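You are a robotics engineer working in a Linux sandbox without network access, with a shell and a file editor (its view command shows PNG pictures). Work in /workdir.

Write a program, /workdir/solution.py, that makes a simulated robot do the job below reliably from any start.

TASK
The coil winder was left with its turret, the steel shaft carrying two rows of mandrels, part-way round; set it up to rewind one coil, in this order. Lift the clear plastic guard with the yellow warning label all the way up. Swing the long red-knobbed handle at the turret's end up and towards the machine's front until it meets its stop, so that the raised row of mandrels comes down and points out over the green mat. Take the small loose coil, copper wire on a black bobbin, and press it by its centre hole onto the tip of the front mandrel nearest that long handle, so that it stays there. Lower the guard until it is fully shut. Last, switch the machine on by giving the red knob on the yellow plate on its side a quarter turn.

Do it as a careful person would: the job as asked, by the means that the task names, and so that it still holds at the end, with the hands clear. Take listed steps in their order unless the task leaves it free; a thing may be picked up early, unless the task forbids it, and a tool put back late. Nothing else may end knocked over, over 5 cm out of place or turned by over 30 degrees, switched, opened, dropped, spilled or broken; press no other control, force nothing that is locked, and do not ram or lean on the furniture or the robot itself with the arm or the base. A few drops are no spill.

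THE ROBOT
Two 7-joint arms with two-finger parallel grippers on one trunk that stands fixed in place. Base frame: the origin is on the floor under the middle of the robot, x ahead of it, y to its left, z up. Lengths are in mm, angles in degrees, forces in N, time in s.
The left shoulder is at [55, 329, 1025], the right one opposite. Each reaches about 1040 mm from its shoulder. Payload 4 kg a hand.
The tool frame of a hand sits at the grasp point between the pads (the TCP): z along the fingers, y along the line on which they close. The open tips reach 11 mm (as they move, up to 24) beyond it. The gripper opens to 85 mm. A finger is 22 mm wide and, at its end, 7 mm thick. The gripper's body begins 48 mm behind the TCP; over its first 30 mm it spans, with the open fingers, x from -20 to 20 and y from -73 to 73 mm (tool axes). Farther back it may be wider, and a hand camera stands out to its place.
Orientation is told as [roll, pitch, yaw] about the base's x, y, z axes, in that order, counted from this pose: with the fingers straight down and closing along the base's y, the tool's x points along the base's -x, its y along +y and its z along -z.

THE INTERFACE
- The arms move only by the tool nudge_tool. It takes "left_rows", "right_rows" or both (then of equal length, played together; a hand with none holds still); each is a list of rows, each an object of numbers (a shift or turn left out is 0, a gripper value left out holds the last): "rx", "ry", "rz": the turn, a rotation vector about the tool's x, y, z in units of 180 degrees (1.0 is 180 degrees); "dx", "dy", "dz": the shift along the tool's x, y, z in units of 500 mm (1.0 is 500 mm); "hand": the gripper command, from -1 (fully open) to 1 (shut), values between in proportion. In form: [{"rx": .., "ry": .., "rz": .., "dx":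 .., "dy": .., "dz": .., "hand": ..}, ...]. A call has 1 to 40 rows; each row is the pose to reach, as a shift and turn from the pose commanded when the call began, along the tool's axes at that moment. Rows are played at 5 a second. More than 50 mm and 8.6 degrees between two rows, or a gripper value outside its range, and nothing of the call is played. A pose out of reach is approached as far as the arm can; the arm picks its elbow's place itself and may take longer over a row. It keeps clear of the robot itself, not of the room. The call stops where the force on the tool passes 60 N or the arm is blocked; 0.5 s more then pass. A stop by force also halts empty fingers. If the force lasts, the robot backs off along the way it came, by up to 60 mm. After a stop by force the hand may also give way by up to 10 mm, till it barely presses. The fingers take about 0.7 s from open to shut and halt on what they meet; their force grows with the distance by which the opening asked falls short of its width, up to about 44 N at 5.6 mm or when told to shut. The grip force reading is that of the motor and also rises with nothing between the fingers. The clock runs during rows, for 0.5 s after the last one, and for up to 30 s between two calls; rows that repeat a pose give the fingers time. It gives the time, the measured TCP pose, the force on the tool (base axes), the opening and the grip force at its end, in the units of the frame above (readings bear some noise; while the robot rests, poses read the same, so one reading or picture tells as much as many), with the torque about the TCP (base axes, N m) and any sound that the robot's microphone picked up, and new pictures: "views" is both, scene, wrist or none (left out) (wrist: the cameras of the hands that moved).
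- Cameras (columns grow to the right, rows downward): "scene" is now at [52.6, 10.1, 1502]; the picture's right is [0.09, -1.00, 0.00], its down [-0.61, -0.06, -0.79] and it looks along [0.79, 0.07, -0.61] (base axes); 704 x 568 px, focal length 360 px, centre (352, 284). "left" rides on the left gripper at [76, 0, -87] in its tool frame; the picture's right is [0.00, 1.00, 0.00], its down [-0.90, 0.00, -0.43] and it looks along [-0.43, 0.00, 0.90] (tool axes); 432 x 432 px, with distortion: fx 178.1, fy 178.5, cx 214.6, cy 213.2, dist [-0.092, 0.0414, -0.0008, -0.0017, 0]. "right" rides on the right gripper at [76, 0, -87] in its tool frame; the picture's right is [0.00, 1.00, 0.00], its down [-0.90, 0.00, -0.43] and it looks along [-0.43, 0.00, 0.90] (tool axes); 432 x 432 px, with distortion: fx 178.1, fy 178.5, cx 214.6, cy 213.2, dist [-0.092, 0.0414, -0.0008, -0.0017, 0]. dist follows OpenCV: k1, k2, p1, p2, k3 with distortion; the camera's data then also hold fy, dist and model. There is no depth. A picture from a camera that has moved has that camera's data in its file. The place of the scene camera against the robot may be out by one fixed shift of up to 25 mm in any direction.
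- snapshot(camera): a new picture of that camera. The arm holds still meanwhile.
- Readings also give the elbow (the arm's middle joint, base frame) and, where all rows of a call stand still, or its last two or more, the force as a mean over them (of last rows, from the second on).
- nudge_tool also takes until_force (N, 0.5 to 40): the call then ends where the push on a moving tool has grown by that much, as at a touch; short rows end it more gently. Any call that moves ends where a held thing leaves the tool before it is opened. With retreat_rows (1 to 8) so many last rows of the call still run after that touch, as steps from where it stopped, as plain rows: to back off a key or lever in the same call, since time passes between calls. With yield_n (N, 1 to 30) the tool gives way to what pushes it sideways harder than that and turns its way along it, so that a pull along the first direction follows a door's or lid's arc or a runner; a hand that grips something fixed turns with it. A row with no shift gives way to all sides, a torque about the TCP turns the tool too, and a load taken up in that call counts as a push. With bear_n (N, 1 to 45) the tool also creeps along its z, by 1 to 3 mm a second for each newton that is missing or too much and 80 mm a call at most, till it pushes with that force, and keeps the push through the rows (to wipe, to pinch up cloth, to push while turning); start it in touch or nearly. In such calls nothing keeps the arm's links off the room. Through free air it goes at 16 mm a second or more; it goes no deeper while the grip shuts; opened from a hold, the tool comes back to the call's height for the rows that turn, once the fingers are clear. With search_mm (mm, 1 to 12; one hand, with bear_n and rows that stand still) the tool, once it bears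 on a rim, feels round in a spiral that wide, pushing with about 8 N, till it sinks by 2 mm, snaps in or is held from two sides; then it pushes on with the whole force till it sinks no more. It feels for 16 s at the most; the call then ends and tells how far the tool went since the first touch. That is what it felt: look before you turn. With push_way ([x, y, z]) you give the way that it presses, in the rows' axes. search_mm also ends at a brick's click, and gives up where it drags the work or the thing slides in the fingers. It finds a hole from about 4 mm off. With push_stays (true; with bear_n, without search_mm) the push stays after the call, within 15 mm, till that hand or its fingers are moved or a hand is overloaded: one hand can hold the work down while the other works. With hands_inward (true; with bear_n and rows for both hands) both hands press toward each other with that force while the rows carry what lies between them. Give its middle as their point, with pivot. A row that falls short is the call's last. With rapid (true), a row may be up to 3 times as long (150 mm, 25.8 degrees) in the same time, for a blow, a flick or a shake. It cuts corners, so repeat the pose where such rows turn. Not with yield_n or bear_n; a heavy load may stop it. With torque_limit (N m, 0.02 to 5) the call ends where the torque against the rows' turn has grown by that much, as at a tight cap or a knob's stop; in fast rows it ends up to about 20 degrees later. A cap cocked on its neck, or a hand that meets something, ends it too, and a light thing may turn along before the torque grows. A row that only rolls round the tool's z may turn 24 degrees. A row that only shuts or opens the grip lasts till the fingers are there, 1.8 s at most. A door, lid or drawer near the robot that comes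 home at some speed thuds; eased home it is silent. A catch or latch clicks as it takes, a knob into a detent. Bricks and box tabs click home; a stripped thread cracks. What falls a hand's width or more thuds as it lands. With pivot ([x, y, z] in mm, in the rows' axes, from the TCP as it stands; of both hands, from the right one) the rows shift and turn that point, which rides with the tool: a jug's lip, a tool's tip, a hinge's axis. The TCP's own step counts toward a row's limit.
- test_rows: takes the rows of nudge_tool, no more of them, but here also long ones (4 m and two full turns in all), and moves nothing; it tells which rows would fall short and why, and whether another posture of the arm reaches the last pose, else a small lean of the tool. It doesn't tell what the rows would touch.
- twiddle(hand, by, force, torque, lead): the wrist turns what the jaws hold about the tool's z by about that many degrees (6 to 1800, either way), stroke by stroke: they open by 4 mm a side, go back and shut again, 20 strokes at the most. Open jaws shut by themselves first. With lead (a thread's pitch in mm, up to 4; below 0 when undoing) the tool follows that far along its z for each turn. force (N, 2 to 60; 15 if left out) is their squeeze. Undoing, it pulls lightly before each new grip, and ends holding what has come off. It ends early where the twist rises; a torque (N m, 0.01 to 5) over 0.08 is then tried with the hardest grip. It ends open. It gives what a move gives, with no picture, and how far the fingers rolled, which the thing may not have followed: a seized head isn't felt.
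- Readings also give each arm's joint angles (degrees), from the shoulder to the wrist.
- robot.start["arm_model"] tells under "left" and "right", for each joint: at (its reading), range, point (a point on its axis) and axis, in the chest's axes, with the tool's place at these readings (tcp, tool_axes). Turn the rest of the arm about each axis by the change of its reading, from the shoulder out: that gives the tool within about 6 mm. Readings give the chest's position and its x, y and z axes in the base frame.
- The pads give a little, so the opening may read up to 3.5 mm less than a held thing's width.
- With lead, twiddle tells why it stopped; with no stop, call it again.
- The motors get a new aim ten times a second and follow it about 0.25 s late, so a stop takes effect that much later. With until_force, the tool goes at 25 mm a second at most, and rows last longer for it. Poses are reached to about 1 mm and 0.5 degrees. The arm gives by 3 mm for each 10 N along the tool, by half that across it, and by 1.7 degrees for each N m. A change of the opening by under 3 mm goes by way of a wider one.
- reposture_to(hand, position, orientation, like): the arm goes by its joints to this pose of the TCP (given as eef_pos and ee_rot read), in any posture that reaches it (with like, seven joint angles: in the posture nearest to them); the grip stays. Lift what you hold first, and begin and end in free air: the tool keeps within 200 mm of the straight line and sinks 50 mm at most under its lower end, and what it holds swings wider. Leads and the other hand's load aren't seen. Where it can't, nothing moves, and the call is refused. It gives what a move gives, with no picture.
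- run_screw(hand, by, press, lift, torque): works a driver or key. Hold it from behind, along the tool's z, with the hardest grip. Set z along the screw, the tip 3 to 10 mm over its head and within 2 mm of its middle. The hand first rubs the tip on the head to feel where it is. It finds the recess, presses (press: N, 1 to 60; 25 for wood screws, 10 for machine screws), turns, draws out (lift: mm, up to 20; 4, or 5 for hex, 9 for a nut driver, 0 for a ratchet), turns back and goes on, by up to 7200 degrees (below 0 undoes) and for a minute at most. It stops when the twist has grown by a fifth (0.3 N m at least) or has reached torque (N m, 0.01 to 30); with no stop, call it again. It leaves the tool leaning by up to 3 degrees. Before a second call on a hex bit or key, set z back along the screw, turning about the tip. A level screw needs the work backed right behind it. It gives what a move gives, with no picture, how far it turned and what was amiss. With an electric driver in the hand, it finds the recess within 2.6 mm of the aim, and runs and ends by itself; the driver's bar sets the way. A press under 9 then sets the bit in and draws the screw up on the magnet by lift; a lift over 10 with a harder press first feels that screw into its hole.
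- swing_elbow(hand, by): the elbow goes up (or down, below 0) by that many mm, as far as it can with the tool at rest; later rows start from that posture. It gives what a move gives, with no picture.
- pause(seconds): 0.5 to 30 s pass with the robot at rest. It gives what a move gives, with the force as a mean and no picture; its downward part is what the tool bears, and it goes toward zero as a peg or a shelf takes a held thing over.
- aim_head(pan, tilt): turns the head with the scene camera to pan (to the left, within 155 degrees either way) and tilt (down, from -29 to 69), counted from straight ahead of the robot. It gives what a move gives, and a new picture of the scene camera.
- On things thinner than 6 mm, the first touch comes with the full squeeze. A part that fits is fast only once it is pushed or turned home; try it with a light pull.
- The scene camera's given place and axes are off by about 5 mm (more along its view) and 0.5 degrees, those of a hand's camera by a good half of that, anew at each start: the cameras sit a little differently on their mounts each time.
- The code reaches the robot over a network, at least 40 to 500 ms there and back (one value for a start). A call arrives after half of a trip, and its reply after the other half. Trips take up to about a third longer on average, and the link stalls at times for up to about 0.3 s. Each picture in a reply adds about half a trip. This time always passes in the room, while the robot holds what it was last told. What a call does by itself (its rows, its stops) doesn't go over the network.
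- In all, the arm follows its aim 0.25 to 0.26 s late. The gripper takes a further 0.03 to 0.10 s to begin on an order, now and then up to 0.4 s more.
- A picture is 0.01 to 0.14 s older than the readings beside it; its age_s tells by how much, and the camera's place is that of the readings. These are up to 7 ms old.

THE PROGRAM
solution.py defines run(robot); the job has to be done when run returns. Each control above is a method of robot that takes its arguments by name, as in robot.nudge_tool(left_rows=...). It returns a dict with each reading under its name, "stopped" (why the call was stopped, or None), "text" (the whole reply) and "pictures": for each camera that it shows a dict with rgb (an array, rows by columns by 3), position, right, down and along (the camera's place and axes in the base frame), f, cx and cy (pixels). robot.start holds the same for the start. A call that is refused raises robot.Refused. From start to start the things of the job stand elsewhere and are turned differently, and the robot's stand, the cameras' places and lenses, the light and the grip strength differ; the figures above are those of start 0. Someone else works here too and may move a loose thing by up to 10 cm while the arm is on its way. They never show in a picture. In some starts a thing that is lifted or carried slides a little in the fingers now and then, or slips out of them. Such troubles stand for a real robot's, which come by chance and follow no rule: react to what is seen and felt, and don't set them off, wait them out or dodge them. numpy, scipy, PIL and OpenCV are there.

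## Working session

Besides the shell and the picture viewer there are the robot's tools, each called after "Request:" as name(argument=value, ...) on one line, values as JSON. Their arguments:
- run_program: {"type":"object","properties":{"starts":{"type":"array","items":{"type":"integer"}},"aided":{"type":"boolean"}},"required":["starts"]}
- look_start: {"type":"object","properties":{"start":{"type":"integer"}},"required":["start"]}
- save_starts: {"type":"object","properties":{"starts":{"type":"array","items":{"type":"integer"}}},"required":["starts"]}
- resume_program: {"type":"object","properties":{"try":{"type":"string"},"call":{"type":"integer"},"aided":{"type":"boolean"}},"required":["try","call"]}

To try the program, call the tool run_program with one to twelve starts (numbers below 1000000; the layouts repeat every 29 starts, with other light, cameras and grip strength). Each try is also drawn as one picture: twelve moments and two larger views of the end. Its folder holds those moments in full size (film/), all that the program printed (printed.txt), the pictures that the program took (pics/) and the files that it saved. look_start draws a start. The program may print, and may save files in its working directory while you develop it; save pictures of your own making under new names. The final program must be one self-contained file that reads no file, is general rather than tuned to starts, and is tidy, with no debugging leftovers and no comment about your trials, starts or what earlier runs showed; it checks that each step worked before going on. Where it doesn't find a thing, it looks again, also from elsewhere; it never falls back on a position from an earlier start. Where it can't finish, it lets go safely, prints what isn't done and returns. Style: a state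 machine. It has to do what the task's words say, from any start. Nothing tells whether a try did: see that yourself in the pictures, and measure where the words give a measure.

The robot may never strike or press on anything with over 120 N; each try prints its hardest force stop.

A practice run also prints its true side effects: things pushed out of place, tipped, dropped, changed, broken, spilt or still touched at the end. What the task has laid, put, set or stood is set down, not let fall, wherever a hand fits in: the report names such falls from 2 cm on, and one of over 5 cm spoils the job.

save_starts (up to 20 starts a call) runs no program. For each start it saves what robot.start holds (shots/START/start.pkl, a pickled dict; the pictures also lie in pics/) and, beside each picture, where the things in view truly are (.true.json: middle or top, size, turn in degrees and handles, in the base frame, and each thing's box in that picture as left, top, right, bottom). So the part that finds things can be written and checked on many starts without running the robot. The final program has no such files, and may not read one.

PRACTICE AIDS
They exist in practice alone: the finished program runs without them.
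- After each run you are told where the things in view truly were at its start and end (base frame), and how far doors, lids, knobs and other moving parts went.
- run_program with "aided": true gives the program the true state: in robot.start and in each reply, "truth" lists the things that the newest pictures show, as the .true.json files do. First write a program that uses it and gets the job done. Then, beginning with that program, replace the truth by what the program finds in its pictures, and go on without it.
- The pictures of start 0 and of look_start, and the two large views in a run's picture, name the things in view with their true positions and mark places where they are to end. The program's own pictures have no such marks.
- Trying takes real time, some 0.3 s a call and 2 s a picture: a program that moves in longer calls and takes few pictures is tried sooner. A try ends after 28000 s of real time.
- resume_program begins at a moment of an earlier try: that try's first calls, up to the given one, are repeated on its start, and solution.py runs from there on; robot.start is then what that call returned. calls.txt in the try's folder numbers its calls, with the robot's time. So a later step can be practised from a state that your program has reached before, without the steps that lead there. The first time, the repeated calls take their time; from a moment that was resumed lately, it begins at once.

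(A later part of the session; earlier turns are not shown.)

```bash
cd /workdir && cat src/d_see.py
```

```text
# ---------------------------------------------------------------- seeing the machine

TINTS = {
    "red": (lambda r, g, b: r - np.maximum(g, b), 0.5),
    "yellow": (lambda r, g, b: np.minimum(r, 1.5 * g - 0.5 * r) - b, 0.27),
    "copper": (lambda r, g, b: r - g, 0.4),
    "green": (lambda r, g, b: np.minimum(g - r, 3 * g - 2 * b - r), 0.35),
}
"""For each colour, its strength in a pixel, and the share of the pixel's brightness that this must reach."""


class View:
    """A picture, the machine's setting in it, and the camera's pose in the machine's frame."""

    def __init__(self, camera, picture, setting):
        self.camera, self.setting = camera, setting
        self.rgb = np.asarray(picture["rgb"], np.float32)
        R = Rotation.from_matrix(np.column_stack([picture[axis] for axis in ("right", "down", "along")])).as_matrix()
        self.given = self.pose = Pose(np.array(picture["position"], float), R)
        self.focal = vec(picture["f"], picture.get("fy", picture["f"]))
        self.centre = vec(picture["cx"], picture["cy"])
        self.distortion = np.array(picture.get("dist", np.zeros(5)), float)

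    def project(self, points):
        local = (points - self.pose.p) @ self.pose.R
        depth = np.maximum(local[..., 2], 1e-3 * np.linalg.norm(local, axis=-1))
        x, y = local[..., 0] / depth, local[..., 1] / depth
        k1, k2, p1, p2, k3 = self.distortion
        rr = x * x + y * y
        radial = 1 + rr * (k1 + rr * (k2 + rr * k3)) + 2 * (p1 * y + p2 * x)
        return np.stack([x * radial + p2 * rr, y * radial + p1 * rr], -1) * self.focal + self.centre

    def rays(self, pixels):
        flat = ((np.asarray(pixels, float) - self.centre) / self.focal).reshape(-1, 1, 2)
        plain = cv2.undistortPointsIter(flat, np.eye(3), self.distortion, None, None, (cv2.TERM_CRITERIA_COUNT, 20, 0))
        return unit(np.insert(plain.reshape(np.shape(pixels)), 2, 1, axis=-1)) @ self.pose.R.T

    def on_level(self, pixels, z):
        rays = self.rays(pixels)
        return self.pose.p + rays * (z - self.pose.p[2]) / rays[..., 2:]

    def shows(self, pixels):
        return np.all((pixels > 1) & (pixels < vec(*self.rgb.shape[1::-1]) - 2), -1)

    def strength(self, colour):
        return TINTS[colour][0](*np.moveaxis(self.rgb, -1, 0))

    def tint(self, colour):
        """How much of the colour each pixel has; from 1 on it counts as being of that colour."""
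        return self.strength(colour) / np.maximum(self.rgb.max(-1), 35) / TINTS[colour][1]

    def fill(self, colour, points):
        """For each set of points, the share that has the colour."""
        pixels = self.project(points)
        return np.mean(np.clip(2 * sample(self.tint(colour), pixels) - 1, 0, 1) * self.shows(pixels), -1)

    def outline(self, solid):
        """Points along the outline of a convex solid, and the outward direction at each in the picture."""
        toward = axes(solid.mean(0) - self.pose.p, vec(0.3, 0.5, 0.8))
        local = (solid - self.pose.p) @ toward
        ring = solid[cv2.convexHull(np.float32(1000 * local[:, :2] / local[:, 2:]), returnPoints=False)[:, 0]]
        ring = np.vstack([ring, ring[:1]])
        run = np.concatenate([[0], np.cumsum(np.linalg.norm(np.diff(ring, axis=0), axis=-1))])
        at = np.linspace(0, run[-1], int(np.clip(run[-1] / 8, 32, 200)), endpoint=False) + 1
        points, ahead = (np.column_stack([np.interp(s, run, c) for c in ring.T]) for s in (at, at + 0.5))
        along = self.project(ahead) - self.project(points)
        return points, unit(along[:, ::-1] * [1, -1] + 1e-9)

    def edges(self, colour, points, outward, reach):
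        """Which of the outline's points have the colour's edge within `reach` pixels, and where it is."""
        steps = np.arange(-reach - 2, reach + 2.1, 0.5)
        lines = self.project(points)[:, None] + steps[:, None] * outward[:, None]
        inside, level = sample(self.tint(colour), lines) > 1, sample(self.strength(colour), lines)
        middle = np.arange(4, len(steps) - 4)
        drop = level[:, middle - 1] - level[:, middle + 1]
        drop *= inside[:, middle - 3] & ~inside[:, middle + 4] & self.shows(lines[:, middle])
        k = middle[np.argmax(drop / (1 + (steps[middle] / reach) ** 2), 1)]
        near = np.take_along_axis(level, k[:, None] + np.arange(-4, 5), 1)
        share = np.clip((near - near[:, -1:]) / np.maximum(near[:, :2].max(1, keepdims=True) - near[:, -1:], 1), 0, 1)
        offset = steps[k] + 0.5 * (share.sum(1) - 4.5)
        return drop.max(1) > 4, self.project(points) + offset[:, None] * outward


def sample(image, pixels):
    """The image's values at these (column, row) places."""
    flat = np.float32(np.clip(pixels, -9, 9999)).reshape(-1, pixels.shape[-2], 2)
    values = cv2.remap(np.float32(image), flat, None, cv2.INTER_LINEAR, borderMode=cv2.BORDER_REPLICATE)
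    return values.reshape(pixels.shape[:-1] + image.shape[2:])


def blobs(mask, least):
    """The middles and sizes, in pixels, of a mask's larger patches, the largest first."""
    _, _, stats, middles = cv2.connectedComponentsWithStats(mask.astype(np.uint8))
    order = 1 + np.argsort(-stats[1:, cv2.CC_STAT_AREA])
    order = order[stats[order, cv2.CC_STAT_AREA] >= least]
    return middles[order], stats[order, cv2.CC_STAT_AREA]


GLOBE = unit(np.random.default_rng(0).normal(size=(2000, 3)))


def landmarks(setting):
    """The coloured parts of the machine, each as its colour and a convex solid."""
    return {"ball": ("red", swung(BALL, SHAFT, setting.turret) + BALL_RADIUS * GLOBE),
            "plate": ("yellow", corners(PLATE)),
            "label": ("yellow", swung(corners(LABEL), HINGE, setting.guard)),
            "mat": ("green", corners(MAT))}


DIALS = {
    "guard": ("yellow", corners(LABEL).mean(0) + GLOBE[:60] * [32, 7, 0], HINGE, np.arange(-15.0, 116)),
    "turret": ("red", BALL + 0.9 * BALL_RADIUS * GLOBE[:60], SHAFT, np.arange(-15.0, 181)),
    "switch": ("red", np.vstack([SWITCH + vec(-16, y, 0) + GLOBE[:30] * [2, 3, 3] for y in (-11, 11)]), SWITCH,
               np.arange(-45.0, 136, 3)),
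}
"""For each part that turns: the colour and some points of what shows its angle, its pivot, the angles to try."""


def gauge(views, colour, points, pivot, angles):
    """The angle to which a coloured part has turned about `pivot`, or None where the views don't show it."""
    places = np.array([swung(points, pivot, angle) for angle in angles])
    fills = np.array([view.fill(colour, places) for view in views])
    total = fills.sum(0)
    if fills[:, np.argmax(total)].max() < 0.5:
        return None
    weights = np.maximum(total - 0.8 * total.max() - 0.2 * total.min(), 0)
    patches = ndimage.label(weights > 0)[0]
    return np.average(angles, weights=weights * (patches == patches[np.argmax(total)]))


class Survey:
    """Where the machine stands and how the cameras sit, fitted to the landmarks' outlines in all pictures.

    The unknowns are the machine's x, y and turn, the angle at which the turret was left, and a shift and
    a turn for each camera. A view whose turret setting is None shows the turret as it was left.
    """

    CAMERAS = ("scene",) + SIDES
    SPREAD = np.concatenate([[1e4] * 4, [14] * 3, [0.5] * 3] + [[2.5] * 3, [0.3] * 3] * 2)

    def __init__(self):
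        self.views, self.values, self.doubt = [], np.zeros(22), self.SPREAD
        self.seen = {}

    @property
    def frame(self):
        return Pose(vec(*self.values[:2], 0), turn(Z, self.values[2]))

    @property
    def turret(self):
        return self.values[3]

    def place(self, *views):
        """Gives the views their poses in the machine's frame."""
        frame, errors = self.frame, self.values[4:].reshape(3, 2, 3)
        turns = Rotation.from_rotvec(errors[:, 1], degrees=True).as_matrix()
        for view in views:
            k = self.CAMERAS.index(view.camera)
            shift = view.given.R @ errors[k, 0] if k else errors[k, 0]
            view.pose = Pose((view.given.p + shift - frame.p) @ frame.R, frame.R.T @ view.given.R @ turns[k])

    def search(self, view):
        """Looks for the machine in one picture: each red patch may be the handle's ball."""
        view.pose = view.given
        gaps = {colour: ndimage.distance_transform_edt(view.tint(colour) < 1) for colour in ("yellow", "green")}
        marks = np.array([corners(PLATE).mean(0), corners(LABEL).mean(0)] + [vec(x, 195, MAT_Z) for x in (-285, 250)]
                         + [vec(-285, 100, MAT_Z)])
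        bearings = np.arange(0.0, 360.0, 2.0)
        turns = np.array([turn(Z, bearing) for bearing in bearings])
        best = (np.inf, None)
        for middle, area in itertools.islice(zip(*blobs(view.tint("red") > 1, 25)), 6):
            for turret in range(10, 171, 10):
                ball = swung(BALL, SHAFT, turret)
                spot = view.on_level(middle, ball[2])
                depth = (spot - view.pose.p) @ view.pose.R[:, 2]
                if depth < 200:
                    continue
                origins = spot - turns @ ball
                pixels = view.project(origins[:, None] + marks @ turns.transpose(0, 2, 1))
                gap = np.hstack([sample(gaps["yellow"], pixels[:, :2]), sample(gaps["green"], pixels[:, 2:])])
                cost = np.where(view.shows(pixels), np.minimum(gap, 20), 20).sum(1)
                cost += 40 * abs(np.log(np.sqrt(area / np.pi) * depth / (view.focal[0] * BALL_RADIUS)))
                k = np.argmin(cost)
                if cost[k] < best[0]:
                    best = (cost[k], [*origins[k, :2], wrapped(bearings[k]), turret])
        if best[0] < 50:
            self.values = np.concatenate([best[1], np.zeros(18)])
        return best[0] < 50

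    def matches(self, reach):
        """The outline points found within `reach` mm of where they are expected, for each view and landmark."""
        found = []
        for view in self.views:
            setting = view.setting if view.setting.turret is not None else view.setting._replace(turret=self.turret)
            for name, (colour, solid) in landmarks(setting).items():
                if not view.shows(view.project(solid)).any():
                    continue
                points, outward = view.outline(solid)
                pixels = reach * view.focal[0] / np.linalg.norm(points - view.pose.p, axis=-1).min()
                good, places = view.edges(colour, points, outward, np.clip(pixels, 1.5, 16))
                if name == "mat":
                    good &= (points[:, 1] > 110) & (points[:, 0] < 250)
                if good.sum() >= 6:
                    found.append((view, name, points[good], outward[good], places[good]))
        return found

    def fit(self, reaches):
        """Improves the unknowns, looking for the outlines within each of the `reaches` (mm) in turn."""
        for reach in reaches:
            self.place(*self.views)
            found, before = self.matches(reach), self.values.copy()

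            def misses(values):
                self.values = values
                self.place(*self.views)
                each = []
                for view, name, points, outward, places in found:
                    if name == "ball" and view.setting.turret is None:
                        points = points + swung(BALL, SHAFT, values[3]) - swung(BALL, SHAFT, before[3])
                    each.append(np.sum((view.project(points) - places) * outward, -1))
                return each

            def residuals(values):
                slack = max(0.5, reach / 8)
                softened = [miss / (1 + (miss / slack) ** 2) ** 0.4 / slack * np.sqrt(8 / max(len(miss), 24))
                            for miss in misses(values)]
                return np.concatenate(softened + [np.concatenate([(values - before)[:4], values[4:]]) / self.SPREAD])

            result = least_squares(residuals, before, x_scale=np.minimum(self.SPREAD, 5), max_nfev=15)
            self.doubt = np.sqrt(np.diag(np.linalg.inv(result.jac.T @ result.jac)))
            self.seen = {(view, name): np.sum(np.abs(miss) < 1) for (view, name, *_), miss in zip(found, misses(result.x))}
```

```bash
cd /workdir && cat src/e_coil.py; cat dev/wrap.py; cat dev/mod.py; cat lg.sh
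```

```text
# ---------------------------------------------------------------- seeing the coil
# The coil's own z runs through its hole towards the end with the metal band, its x along that band.

def coil_spots(view, spheres):
    """Where something of the coil's size stands out from the bench or the mat, the likeliest place first.

    `spheres` are the middles and radii of what the robot itself hides.
    """
    step, spots = 2.0, []
    radius = np.hypot(*np.mgrid[-16:17, -16:17]) * step
    disc, ring = (np.float32(mask / mask.sum()) for mask in (radius < 12, (radius > 22) & (radius < 32)))
    for x0, x1, y0, y1, level in ((BENCH[0] + 12, 300, -240, BENCH[3] - 15, BENCH_Z), (MAT[0] + 5, 280, 70, MAT[3], MAT_Z)):
        xs, ys = np.mgrid[x0 - 40:x1 + 40:step, y0 - 40:y1 + 40:step]
        points = np.stack([xs, ys, np.full_like(xs, level + 11)], -1)
        pixels = view.project(points)
        rgb, seen = sample(view.rgb, pixels) + 8, view.shows(pixels)
        light, green = rgb.sum(-1), sample(view.tint("green"), pixels) > 1
        surface = seen & (green if level == MAT_Z else (rgb[..., 0] > 1.2 * rgb[..., 2]) & (light > 120))
        if surface.sum() < 200:
            continue
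        usual = np.median(rgb[surface], axis=0)
        nearby = np.minimum(3.0 * cv2.medianBlur(np.uint8(np.minimum(light / 3, 255)), 33), usual.sum())
        hue = np.linalg.norm(rgb / light[..., None] - usual / usual.sum(), axis=-1)
        copper = sample(np.clip(2 * view.tint("copper") - 1.5, 0, 1), pixels)
        strange = (hue - 0.02) / 0.05 * (light < 1.15 * usual.sum()) * ~(green & (level == MAT_Z))
        odd = np.float32(np.clip(np.maximum.reduce([(0.8 - light / nearby) / 0.3, strange, copper]), 0, 1))
        score = cv2.filter2D(odd, -1, disc - ring) + np.clip(2 * cv2.filter2D(copper, -1, disc - ring), 0, 0.4)
        score *= seen & (cv2.filter2D(np.float32(surface), -1, ring) > 0.4) & (xs > x0) & (xs < x1) & (ys > y0) & (ys < y1)
        for peak in zip(*np.nonzero((score > 0.25) & (score == ndimage.maximum_filter(score, 15)))):
            sight = np.linspace(points[peak] + 8 * Z, view.pose.p, 200)
            sight = sight[np.linalg.norm(sight - view.pose.p, axis=-1) > 40]
            hidden = np.any(np.linalg.norm(sight[:, None] - spheres[0], axis=-1) < spheres[1])
            if not hidden and box_distance(sight, FIXTURES).min() > 0:
                spots.append((score[peak], points[peak] - 11 * Z))
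    return [spot for _, spot in sorted(spots, key=lambda pair: -pair[0])]


def slab(half_x, half_y, radius, *levels):
    """The corners of a rounded rectangle at each of the levels."""
    angles = np.radians(np.add.outer([0, 90, 180, 270], np.linspace(0, 90, 4))).ravel()
    signs = np.repeat([(1, 1), (-1, 1), (-1, -1), (1, -1)], 4, axis=0)
    rim = signs * [half_x - radius, half_y - radius] + radius * np.column_stack([np.cos(angles), np.sin(angles)])
    return np.vstack([np.insert(rim, 2, level, axis=1) for level in levels])


FLANGE, WINDING = slab(12.75, 11.4, 8.4, 8.6, 9.6), slab(8.8, 8.5, 6, -8.6, 8.6)
BAND, HOLE = corners((-12, 12, -5.35, 5.35, 9.6, 9.6)), corners((-3.75, 3.75, -3.75, 3.75, 9.6, 9.6))


class Patch:
    """The pixels of a view round the coil, to be compared with a drawing of it.

    With a `hand` (its pose and opening), only what is seen between the fingers counts.
    """

    def __init__(self, view, middle, hand=None):
        self.view = view
        centre = view.project(middle)
        self.scale = view.focal[0] / np.linalg.norm(middle - view.pose.p)
        span = int(23 * self.scale) + 1
        offsets = np.mgrid[-span:span + 1, -span:span + 1].reshape(2, -1).T
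        pixels = np.round(centre) + offsets[np.hypot(*offsets.T) <= span]
        pixels = pixels[view.shows(pixels)]
        if hand and len(pixels):
            tool, opening = hand
            places = view.pose.p + view.rays(pixels) * np.linalg.norm(LENS)
            pixels = pixels[np.abs((places - tool.p) @ tool.R[:, 1]) < opening / 2 - 1.5]
        if len(pixels) < 60:
            raise Trouble("the coil is out of sight")
        self.pixels = np.float32(pixels)
        rgb = view.rgb[pixels[:, 1].astype(int), pixels[:, 0].astype(int)]
        ground = unit(np.median(rgb[np.hypot(*(pixels - centre).T) > 0.75 * span], axis=0) + 1)
        self.colours = rgb - 0.6 * np.outer(rgb @ ground, ground)
        self.colours /= np.linalg.norm(self.colours - self.colours.mean(0)) + 1e-9

    def outside(self, solid):
        """How far each pixel lies outside the outline of a convex solid."""
        rim = cv2.convexHull(np.float32(self.view.project(solid)))[:, 0]
        sides = np.roll(rim, -1, axis=0) - rim
        outward = np.float32(unit(sides[:, ::-1] * [1, -1] + 1e-9))
        return (outward @ self.pixels.T - np.sum(outward * rim, 1)[:, None]).max(0)

    def misfit(self, coil):
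        """What is left of the pixels when each part of the drawn coil takes the colour that suits best."""
        height = (self.view.pose.p - coil.p) @ coil.R[:, 2]
        near = vec(1, 1, np.sign(height))
        parts = [HOLE * near] * int(abs(height) > 12) + [BAND] * int(height > 12) + [FLANGE * near, WINDING, -FLANGE * near]
        gaps = np.array([self.outside(coil.p + part @ coil.R.T) for part in parts])
        cover = 0.5 - 0.5 * np.tanh(gaps / 0.9)
        bare = np.cumprod(1 - cover, 0)
        shadow = np.exp(-np.maximum(gaps.min(0), 0) / (5 * self.scale))
        slope = (self.pixels - self.pixels.mean(0)).T / (20 * self.scale)
        shares = np.vstack([cover[:1], cover[1:] * bare[:-1], bare[-1], bare[-1] * shadow, bare[-1] * slope,
                            bare[-1] * slope ** 2]).T
        colours = np.linalg.solve(shares.T @ shares + 1e-2 * np.eye(shares.shape[1]), shares.T @ self.colours)
        return (self.colours - shares @ colours).ravel()

    def refine(self, guess, shifts, turns):
        """The pose near `guess` that fits best, and the share of the picture that it leaves unexplained.

        The coil is free to move along the `shifts` and about the `turns`, by about as much as each is long.
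        """
        def moved(values):
            twist = Rotation.from_rotvec(values[len(shifts):] @ np.array(turns), degrees=True).as_matrix()
            return Pose(guess.p + values[:len(shifts)] @ np.array(shifts), twist @ guess.R)

        def residuals(values):
            return np.concatenate([self.misfit(moved(values - 1)), 0.05 * (values - 1)])

        result = least_squares(residuals, np.ones(len(shifts) + len(turns)), diff_step=0.01, x_scale=0.1, max_nfev=15)
        return moved(result.x - 1), 2 * result.cost

    def fit(self, guesses, offsets, shifts, turns):
        """The best fit of all, when each of the guesses is tried at each of the offsets."""
        def cost(coil):
            return np.sum(self.misfit(coil) ** 2)

        starts = [min((shifted(guess, offset) for offset in offsets), key=cost) for guess in guesses]
        return min((self.refine(start, shifts, turns) for start in sorted(starts, key=cost)[:8]), key=lambda fit: fit[1])


NEARBY = [vec(x, y, 0) for x in range(-6, 7, 3) for y in range(-6, 7, 3)]
ON_A_LEVEL = ([15 * X, 15 * Y], [40 * Z])


def resting_coil(view, spot):
    """The pose of a coil that stands or lies near `spot` on a level surface, and the misfit."""
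    guesses = []
    for R, period in ((np.eye(3), 180), (turn(X, 180), 180), (turn(X, 90), 360), (turn(Y, 90), 360)):
        middle = spot + Z * (np.abs(R[2]) @ COIL) / 2
        guesses += [Pose(middle, turn(Z, bearing) @ R) for bearing in range(0, period, 20)]
    return Patch(view, spot + 12 * Z).fit(guesses, NEARBY, *ON_A_LEVEL)


def held_coil(view, tool, opening, guess):
    """The pose of a coil between the fingers, where it may have slid from `guess`, and the misfit."""
    closing = tool.R[:, 1]
    across = unit(np.cross(closing, guess.p - view.pose.p))
    toward = np.cross(across, closing)
    offsets = [s * across for s in range(-10, 11, 2)]
    return Patch(view, guess.p, (tool, opening)).fit([guess], offsets, [15 * across, 3 * toward, 1.5 * closing],
                                                     [3 * closing, 15 * toward])


# ---- DEV WRAPPER
import pickle, time as _time, traceback as _tb
_LOG, _TEXT, _REP = [], [], []
def _log(*a):
    _LOG.append(" ".join(str(x) for x in a))
def _r(v, n=1):
    return np.round(np.asarray(v, float), n).tolist()
class _Spy:
    def __init__(s, robot):
        s._r = robot; s.start = robot.start; s.Refused = robot.Refused; s.n = 0; s.job = None; s.t = 0; s.pics = []
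    def __getattr__(s, name):
        def f(**kw):
            s.n += 1
            try:
                r = getattr(s._r, name)(**kw)
            except s._r.Refused as e:
                _log(s.n, name, "REFUSED", str(e)[:300], _r(kw.get("like", []), 0))
                if "like" in kw: _REP.append((kw["hand"], {k: s.job.rig.joints(k) for k in SIDES}, np.array(kw["like"]), None, 0))
                raise
            _TEXT.append(f"--- {s.n} {name} {str(kw)[:200]}\n{r.get('text', '')}")
            side = kw.get("hand") or ("left" if "left_rows" in kw else "right" if "right_rows" in kw else None)
            rig = s.job.rig
            line = f"{s.n} t{r.get('time', 0):.0f} {name} {side or kw.get('camera', '')}"
            if side and side + "_eef_pos" in r:
                old = rig.state; rig.state = r
                p = rig.pose(side)
                rows = kw.get(side + "_rows")
                line += f" rows{len(rows) if rows else ''} p{_r(p.p)} z{_r(p.R[:, 2], 2)} F{_r(rig.force(side))} T{_r(np.array(r[side + '_wrist_torque']) @ rig.frame.R, 2)} w{r[side + '_width']}"
                if name == "reposture_to":
                    dq = np.abs(rig.joints(side) - kw['like']).max()
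                    line = f"{s.n} t{r.get('time', 0):.0f} rep {side} p{_r(p.p, 0)} dq{dq:.0f}" + (f" want{_r(kw['like'], 0)} got{_r(rig.joints(side), 0)}" if dq > 8 else "")
                    _REP.append((side, {k: np.array(old[k + "_joint angles"]) for k in SIDES}, np.array(kw["like"]), rig.joints(side), r["time"] - old["time"]))
                line += " " + str({k: v for k, v in kw.items() if k in ("until_force", "bear_n", "search_mm", "torque_limit")} or "")
                rig.state = old
            if r.get("stopped"): line += " STOP " + str(r["stopped"])[:200]
            for l in r.get("text", "").splitlines():
                if any(k in l.lower() for k in ("sound", "click", "thud", "felt", "short", "sank", "search")): line += " | " + l[:200]
            if r.get("truth") and name != "reposture_to" and name != "snapshot":
                T = r["truth"]; T = T["things"] if isinstance(T, dict) else T
                for t in T:
                    if t["name"] in ("clear winder guard", "turret handle", "main switch"): line += f" {t['name'].split()[-1]}={t['now']}"
                    if "reject" in t["name"]: line += f" coil={_r((np.array(t['centre']) - rig.frame.p) @ rig.frame.R)},{t.get('yaw')},{t.get('tilt')}"
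            for cam, pic in (r.get("pictures") or {}).items():
                s.pics.append((s.n, cam, pic, tuple(rig.setting), rig.frame, {k: v for k, v in r.items() if k not in ("pictures", "text")}))
            _log(line)
            return r
        return f
def _trace(cls, name, show):
    f = getattr(cls, name) if not isinstance(cls, dict) else cls[name]
    def g(*a, **k):
        t = _time.process_time()
        try:
            out = f(*a, **k)
        except Trouble as e:
            _log(f"  !! {name}: {e}"); raise
        _log(f"  >> {name} ({_time.process_time() - t:.1f}s)", show(out, *a, **k))
        return out
    if isinstance(cls, dict): cls[name] = g
    else: setattr(cls, name, g)
def _pose(p): return f"{_r(p.p)} x{_r(p.R[:, 0], 2)} z{_r(p.R[:, 2], 2)}"
for _s in State:
    if _s is not State.DONE: _trace(Job, _s.name.lower(), lambda o, *a: f"======== -> {o.name}")
_trace(Job, "learn", lambda o, j, *a, **k: f"{_r(j.survey.values[:4], 2)} doubt {_r(j.survey.doubt[:4], 2)} seen {[(v.camera[0], n, int(c)) for (v, n), c in j.survey.seen.items() if v in a]}")
_trace(Job, "angle_of", lambda o, j, part, v: f"{part} {o:.1f}")
_trace(Job, "depth", lambda o, j: f"{o:.1f}")
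_trace(Job, "see_grip", lambda o, j: _pose(j.held))
_trace(Job, "track", lambda o, j, s: _pose(j.coil))
_trace(Patch, "fit", lambda o, *a: _pose(o[0]) + f" misfit {o[1]:.2f}")
_trace(globals(), "coil_spots", lambda o, *a: _r(o[:4], 0))
_trace(Rig, "choose", lambda o, rig, ways, as_move, enough: f"{type(o[0]).__name__} #{[w is o[0] for w in ways].index(True)} {o[0] if isinstance(o[0], (Delivery, Shift)) else ''} merit {rig.merit:.1f} q{_r(o[1], 0)}")
_rate = Rig.rate
def _rate2(rig, move):
    out = _rate(rig, move); rig.merit = out[0]; return out
Rig.rate = _rate2
def run(robot):
    spy = _Spy(robot); job = spy.job = Job(spy)
    try:
        _main(job, spy) if "_main" in globals() else job.run()
    except Exception:
        print(_tb.format_exc()); _log(_tb.format_exc())
    finally:
        open("log.txt", "w").write("\n".join(_LOG) + "\n")
        pickle.dump([(n, c, p, s, tuple(f), r) for n, c, p, s, f, r in spy.pics], open("pics.pkl", "wb"))
        open("texts.txt", "w").write("\n".join(_TEXT) + "\n"); pickle.dump(_REP, open("rep.pkl", "wb"))
        print("frame", _r(job.survey.values[:4], 2), "calls", spy.n, "cpu", round(_time.process_time()))
import glob,pickle,json,time,os
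for _f in sorted(glob.glob('/workdir/src/*.py')):
    if os.environ.get('SKIP','#') in _f: continue
    exec(compile(open(_f).read(),_f,'exec'))
np.set_printoptions(precision=1,suppress=True,linewidth=200)
def tr(n):
    t={x['name']:x for x in json.load(open(f'/workdir/shots/{n%29}/pics/000_scene.true.json'))['things']}
    g=t['turret handle']; a=unit(g['axis']); F=Pose(np.array(g['pivot'])*[1,1,0],np.column_stack([a,np.cross(Z,a),Z]))
    c=t['loosely wound reject coil']; yaw=np.degrees(np.arctan2(a[1],a[0]))
    return F,yaw,(np.array(c['centre'])-F.p)@F.R,c['yaw']-yaw
def st(n): return pickle.load(open(f'/workdir/shots/{n}/start.pkl','rb'))
def overlay(view,setting,s=3,found=None):
    im=cv2.resize(view.rgb[...,::-1].astype(np.uint8),None,fx=s,fy=s,interpolation=cv2.INTER_CUBIC)
    P=lambda u:tuple(np.round((np.clip(u,-999,1999)+.5)*s-.5).astype(int).tolist())
    for name,(c,solid) in landmarks(setting).items():
        p,o=view.outline(solid)
        for u in view.project(p): cv2.circle(im,P(u),1,(255,0,255),-1)
    for v,name,p,o,pl in found or []:
        if v is view:
            for u in pl: cv2.circle(im,P(u),1,(255,255,0),-1)
    return im
#!/bin/sh
# lg.sh run : log without plain repostures and snapshots
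grep -vE "^[0-9]+ t[0-9]+ (snapshot|rep .* dq[0-8] *$)|>> depth|>> track" /workdir/runs/$1*/log.txt | sed -E 's/nudge_tool //; s/stopped in row ([0-9]+) \((left|right) hand\):/row\1/' | cut -c1-${2:-200}
```

```bash
cd /workdir && cat dev/t_plan.py dev/t_null.py; ls runs; cat mont.py crop.py
```

```text
exec(open('/workdir/dev/mod.py').read())
import sys
class Fake: Refused=KeyError
def rig(n):
    r=Fake(); r.start=st(n); g=Rig(r); g.frame=tr(n)[0]; g.setting=Setting(0,80); g.steps=0
    def rep(side,q):
        t=g.chains[side].forward(q)[0]; g.state=dict(g.state); g.state[side+'_joint angles']=q; g.state[side+'_eef_pos']=t.p; g.steps+=1
        g.state[side+'_ee_rot']=Rotation.from_matrix(t.R@FINGERS_DOWN).as_euler('xyz',degrees=True); return True
    g.reposture=rep; return g
def play(g,mv,q):
    g.state=dict(g.state); g.state[mv.side+'_width']=mv.opening; g.steps=0; t=time.time(); g.travel(mv.side,q); a=g.steps; q=q[None]
    for p,s in g.stages(mv): q=g.chains[mv.side].inverse(q,g.to_base(p),3)[0]
    g.reposture(mv.side,q[0]); g.setting=s; g.steps=0; g.park(mv.side); return f'steps {a},{g.steps} {time.time()-t:.0f}s'
if __name__=='__main__':
  for n in (map(int,sys.argv[1:]) if sys.argv[1:] else [0,1,2,11,5,15,10,13]):
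    g=rig(n); g.park('right'); g.park('left'); print('--',n,g.steps)
    for part,S,a,b in (('guard',guard_strokes(),0,100),('turret',turret_strokes(80),80,0),('guard',guard_strokes(),100,0),('switch',switch_strokes(),0,90)):
        sa=lambda x:g.setting._replace(**{part:x}) if part!='switch' else g.setting
        t=time.time()
        try:
            w,q=g.choose(S,lambda w:w.move(a,b,sa),ROOM[part]); mv=w.move(a,b,sa)
            print(part,w.side,S.index(w),'z',np.round(w.pose_at(a).R[:,2],2).tolist(),round(g.rate(mv)[0],1),q.round(),f'{time.time()-t:.0f}s',play(g,mv,q))
        except Trouble as e: print(part,e)
exec(open('/workdir/dev/mod.py').read())
import sys,re,ast
np.set_printoptions(precision=0)
def swivel(ch,side,q):
    t,P,D=ch.forward(q); m=vec(1,1 if side=='left' else -1,1)
    sh,e,w=P[1]*m,P[3]*m,P[5]*m
    u=unit(w-sh); r=e-sh-u*((e-sh)@u); up=unit(Z-u*u[2]); 
    return np.degrees(np.arctan2(r@np.cross(up,u),r@up))
for d in sorted(glob.glob('/workdir/runs/'+sys.argv[1]+'*')):
    n=int(d.split('start')[1]); s=st(n%29); ch={k:Chain(s,k) for k in SIDES}; F=tr(n)[0]
    prev=None
    for blk in open(d+'/texts.txt').read().split('--- ')[1:]:
        head=blk.split('\n')[0]
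        J={k:re.search(k+r'_joint angles: (\[.*\])',blk) for k in SIDES}
        if not J['left']: continue
        J={k:np.array(ast.literal_eval(v.group(1))) for k,v in J.items()}
        if 'nudge_tool' in head and prev:
            side='left' if 'left_rows' in head else 'right'; c=ch[side]
            a=c.forward(prev[side])[0]; b=c.forward(J[side])[0]; q=prev[side][None]
            path=between(a,b,5,2)
            if len(path)>8:
                for p in path: q=c.inverse(q,p,3)[0]
                print(n,head.split()[0],side[0],len(path),'from',prev[side],'got',J[side],'err',J[side]-q[0],'sw %.0f -> %.0f pred %.0f'%(swivel(c,side,prev[side]),swivel(c,side,J[side]),swivel(c,side,q[0])))
        prev=J
002_start1
004_start0
005_start0
006_start0
007_start0
008_start0
009_start0
010_start0
011_start0
012_start0
013_start1
013_start10
013_start11
013_start13
013_start15
013_start2
013_start5
014_start13
014_start5
import sys,cv2,numpy as np
# mont.py out cols scale [x0,y0,x1,y1|-] files...
o,cols,s,box=sys.argv[1],int(sys.argv[2]),float(sys.argv[3]),sys.argv[4]
ims=[]
for f in sys.argv[5:]:
    im=cv2.imread(f)
    if box!='-':
        x0,y0,x1,y1=map(int,box.split(',')); im=im[y0:y1,x0:x1]
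    im=cv2.resize(im,None,fx=s,fy=s,interpolation=cv2.INTER_CUBIC if s>=1 else cv2.INTER_AREA)
    cv2.putText(im,'/'.join(f.split('/')[-2:])[-34:],(4,14),0,0.45,(0,255,255),1); ims.append(im)
h=max(i.shape[0] for i in ims); w=max(i.shape[1] for i in ims)
out=np.zeros((h*((len(ims)+cols-1)//cols),w*cols,3),np.uint8)
for k,i in enumerate(ims): out[k//cols*h:k//cols*h+i.shape[0],k%cols*w:k%cols*w+i.shape[1]]=i
cv2.imwrite(o,out)
import sys,cv2
f,x0,y0,x1,y1,s,o=sys.argv[1],*map(int,sys.argv[2:7]),sys.argv[7]
im=cv2.imread(f)[y0:y1,x0:x1]
cv2.imwrite(o,cv2.resize(im,None,fx=s,fy=s,interpolation=cv2.INTER_CUBIC))
```

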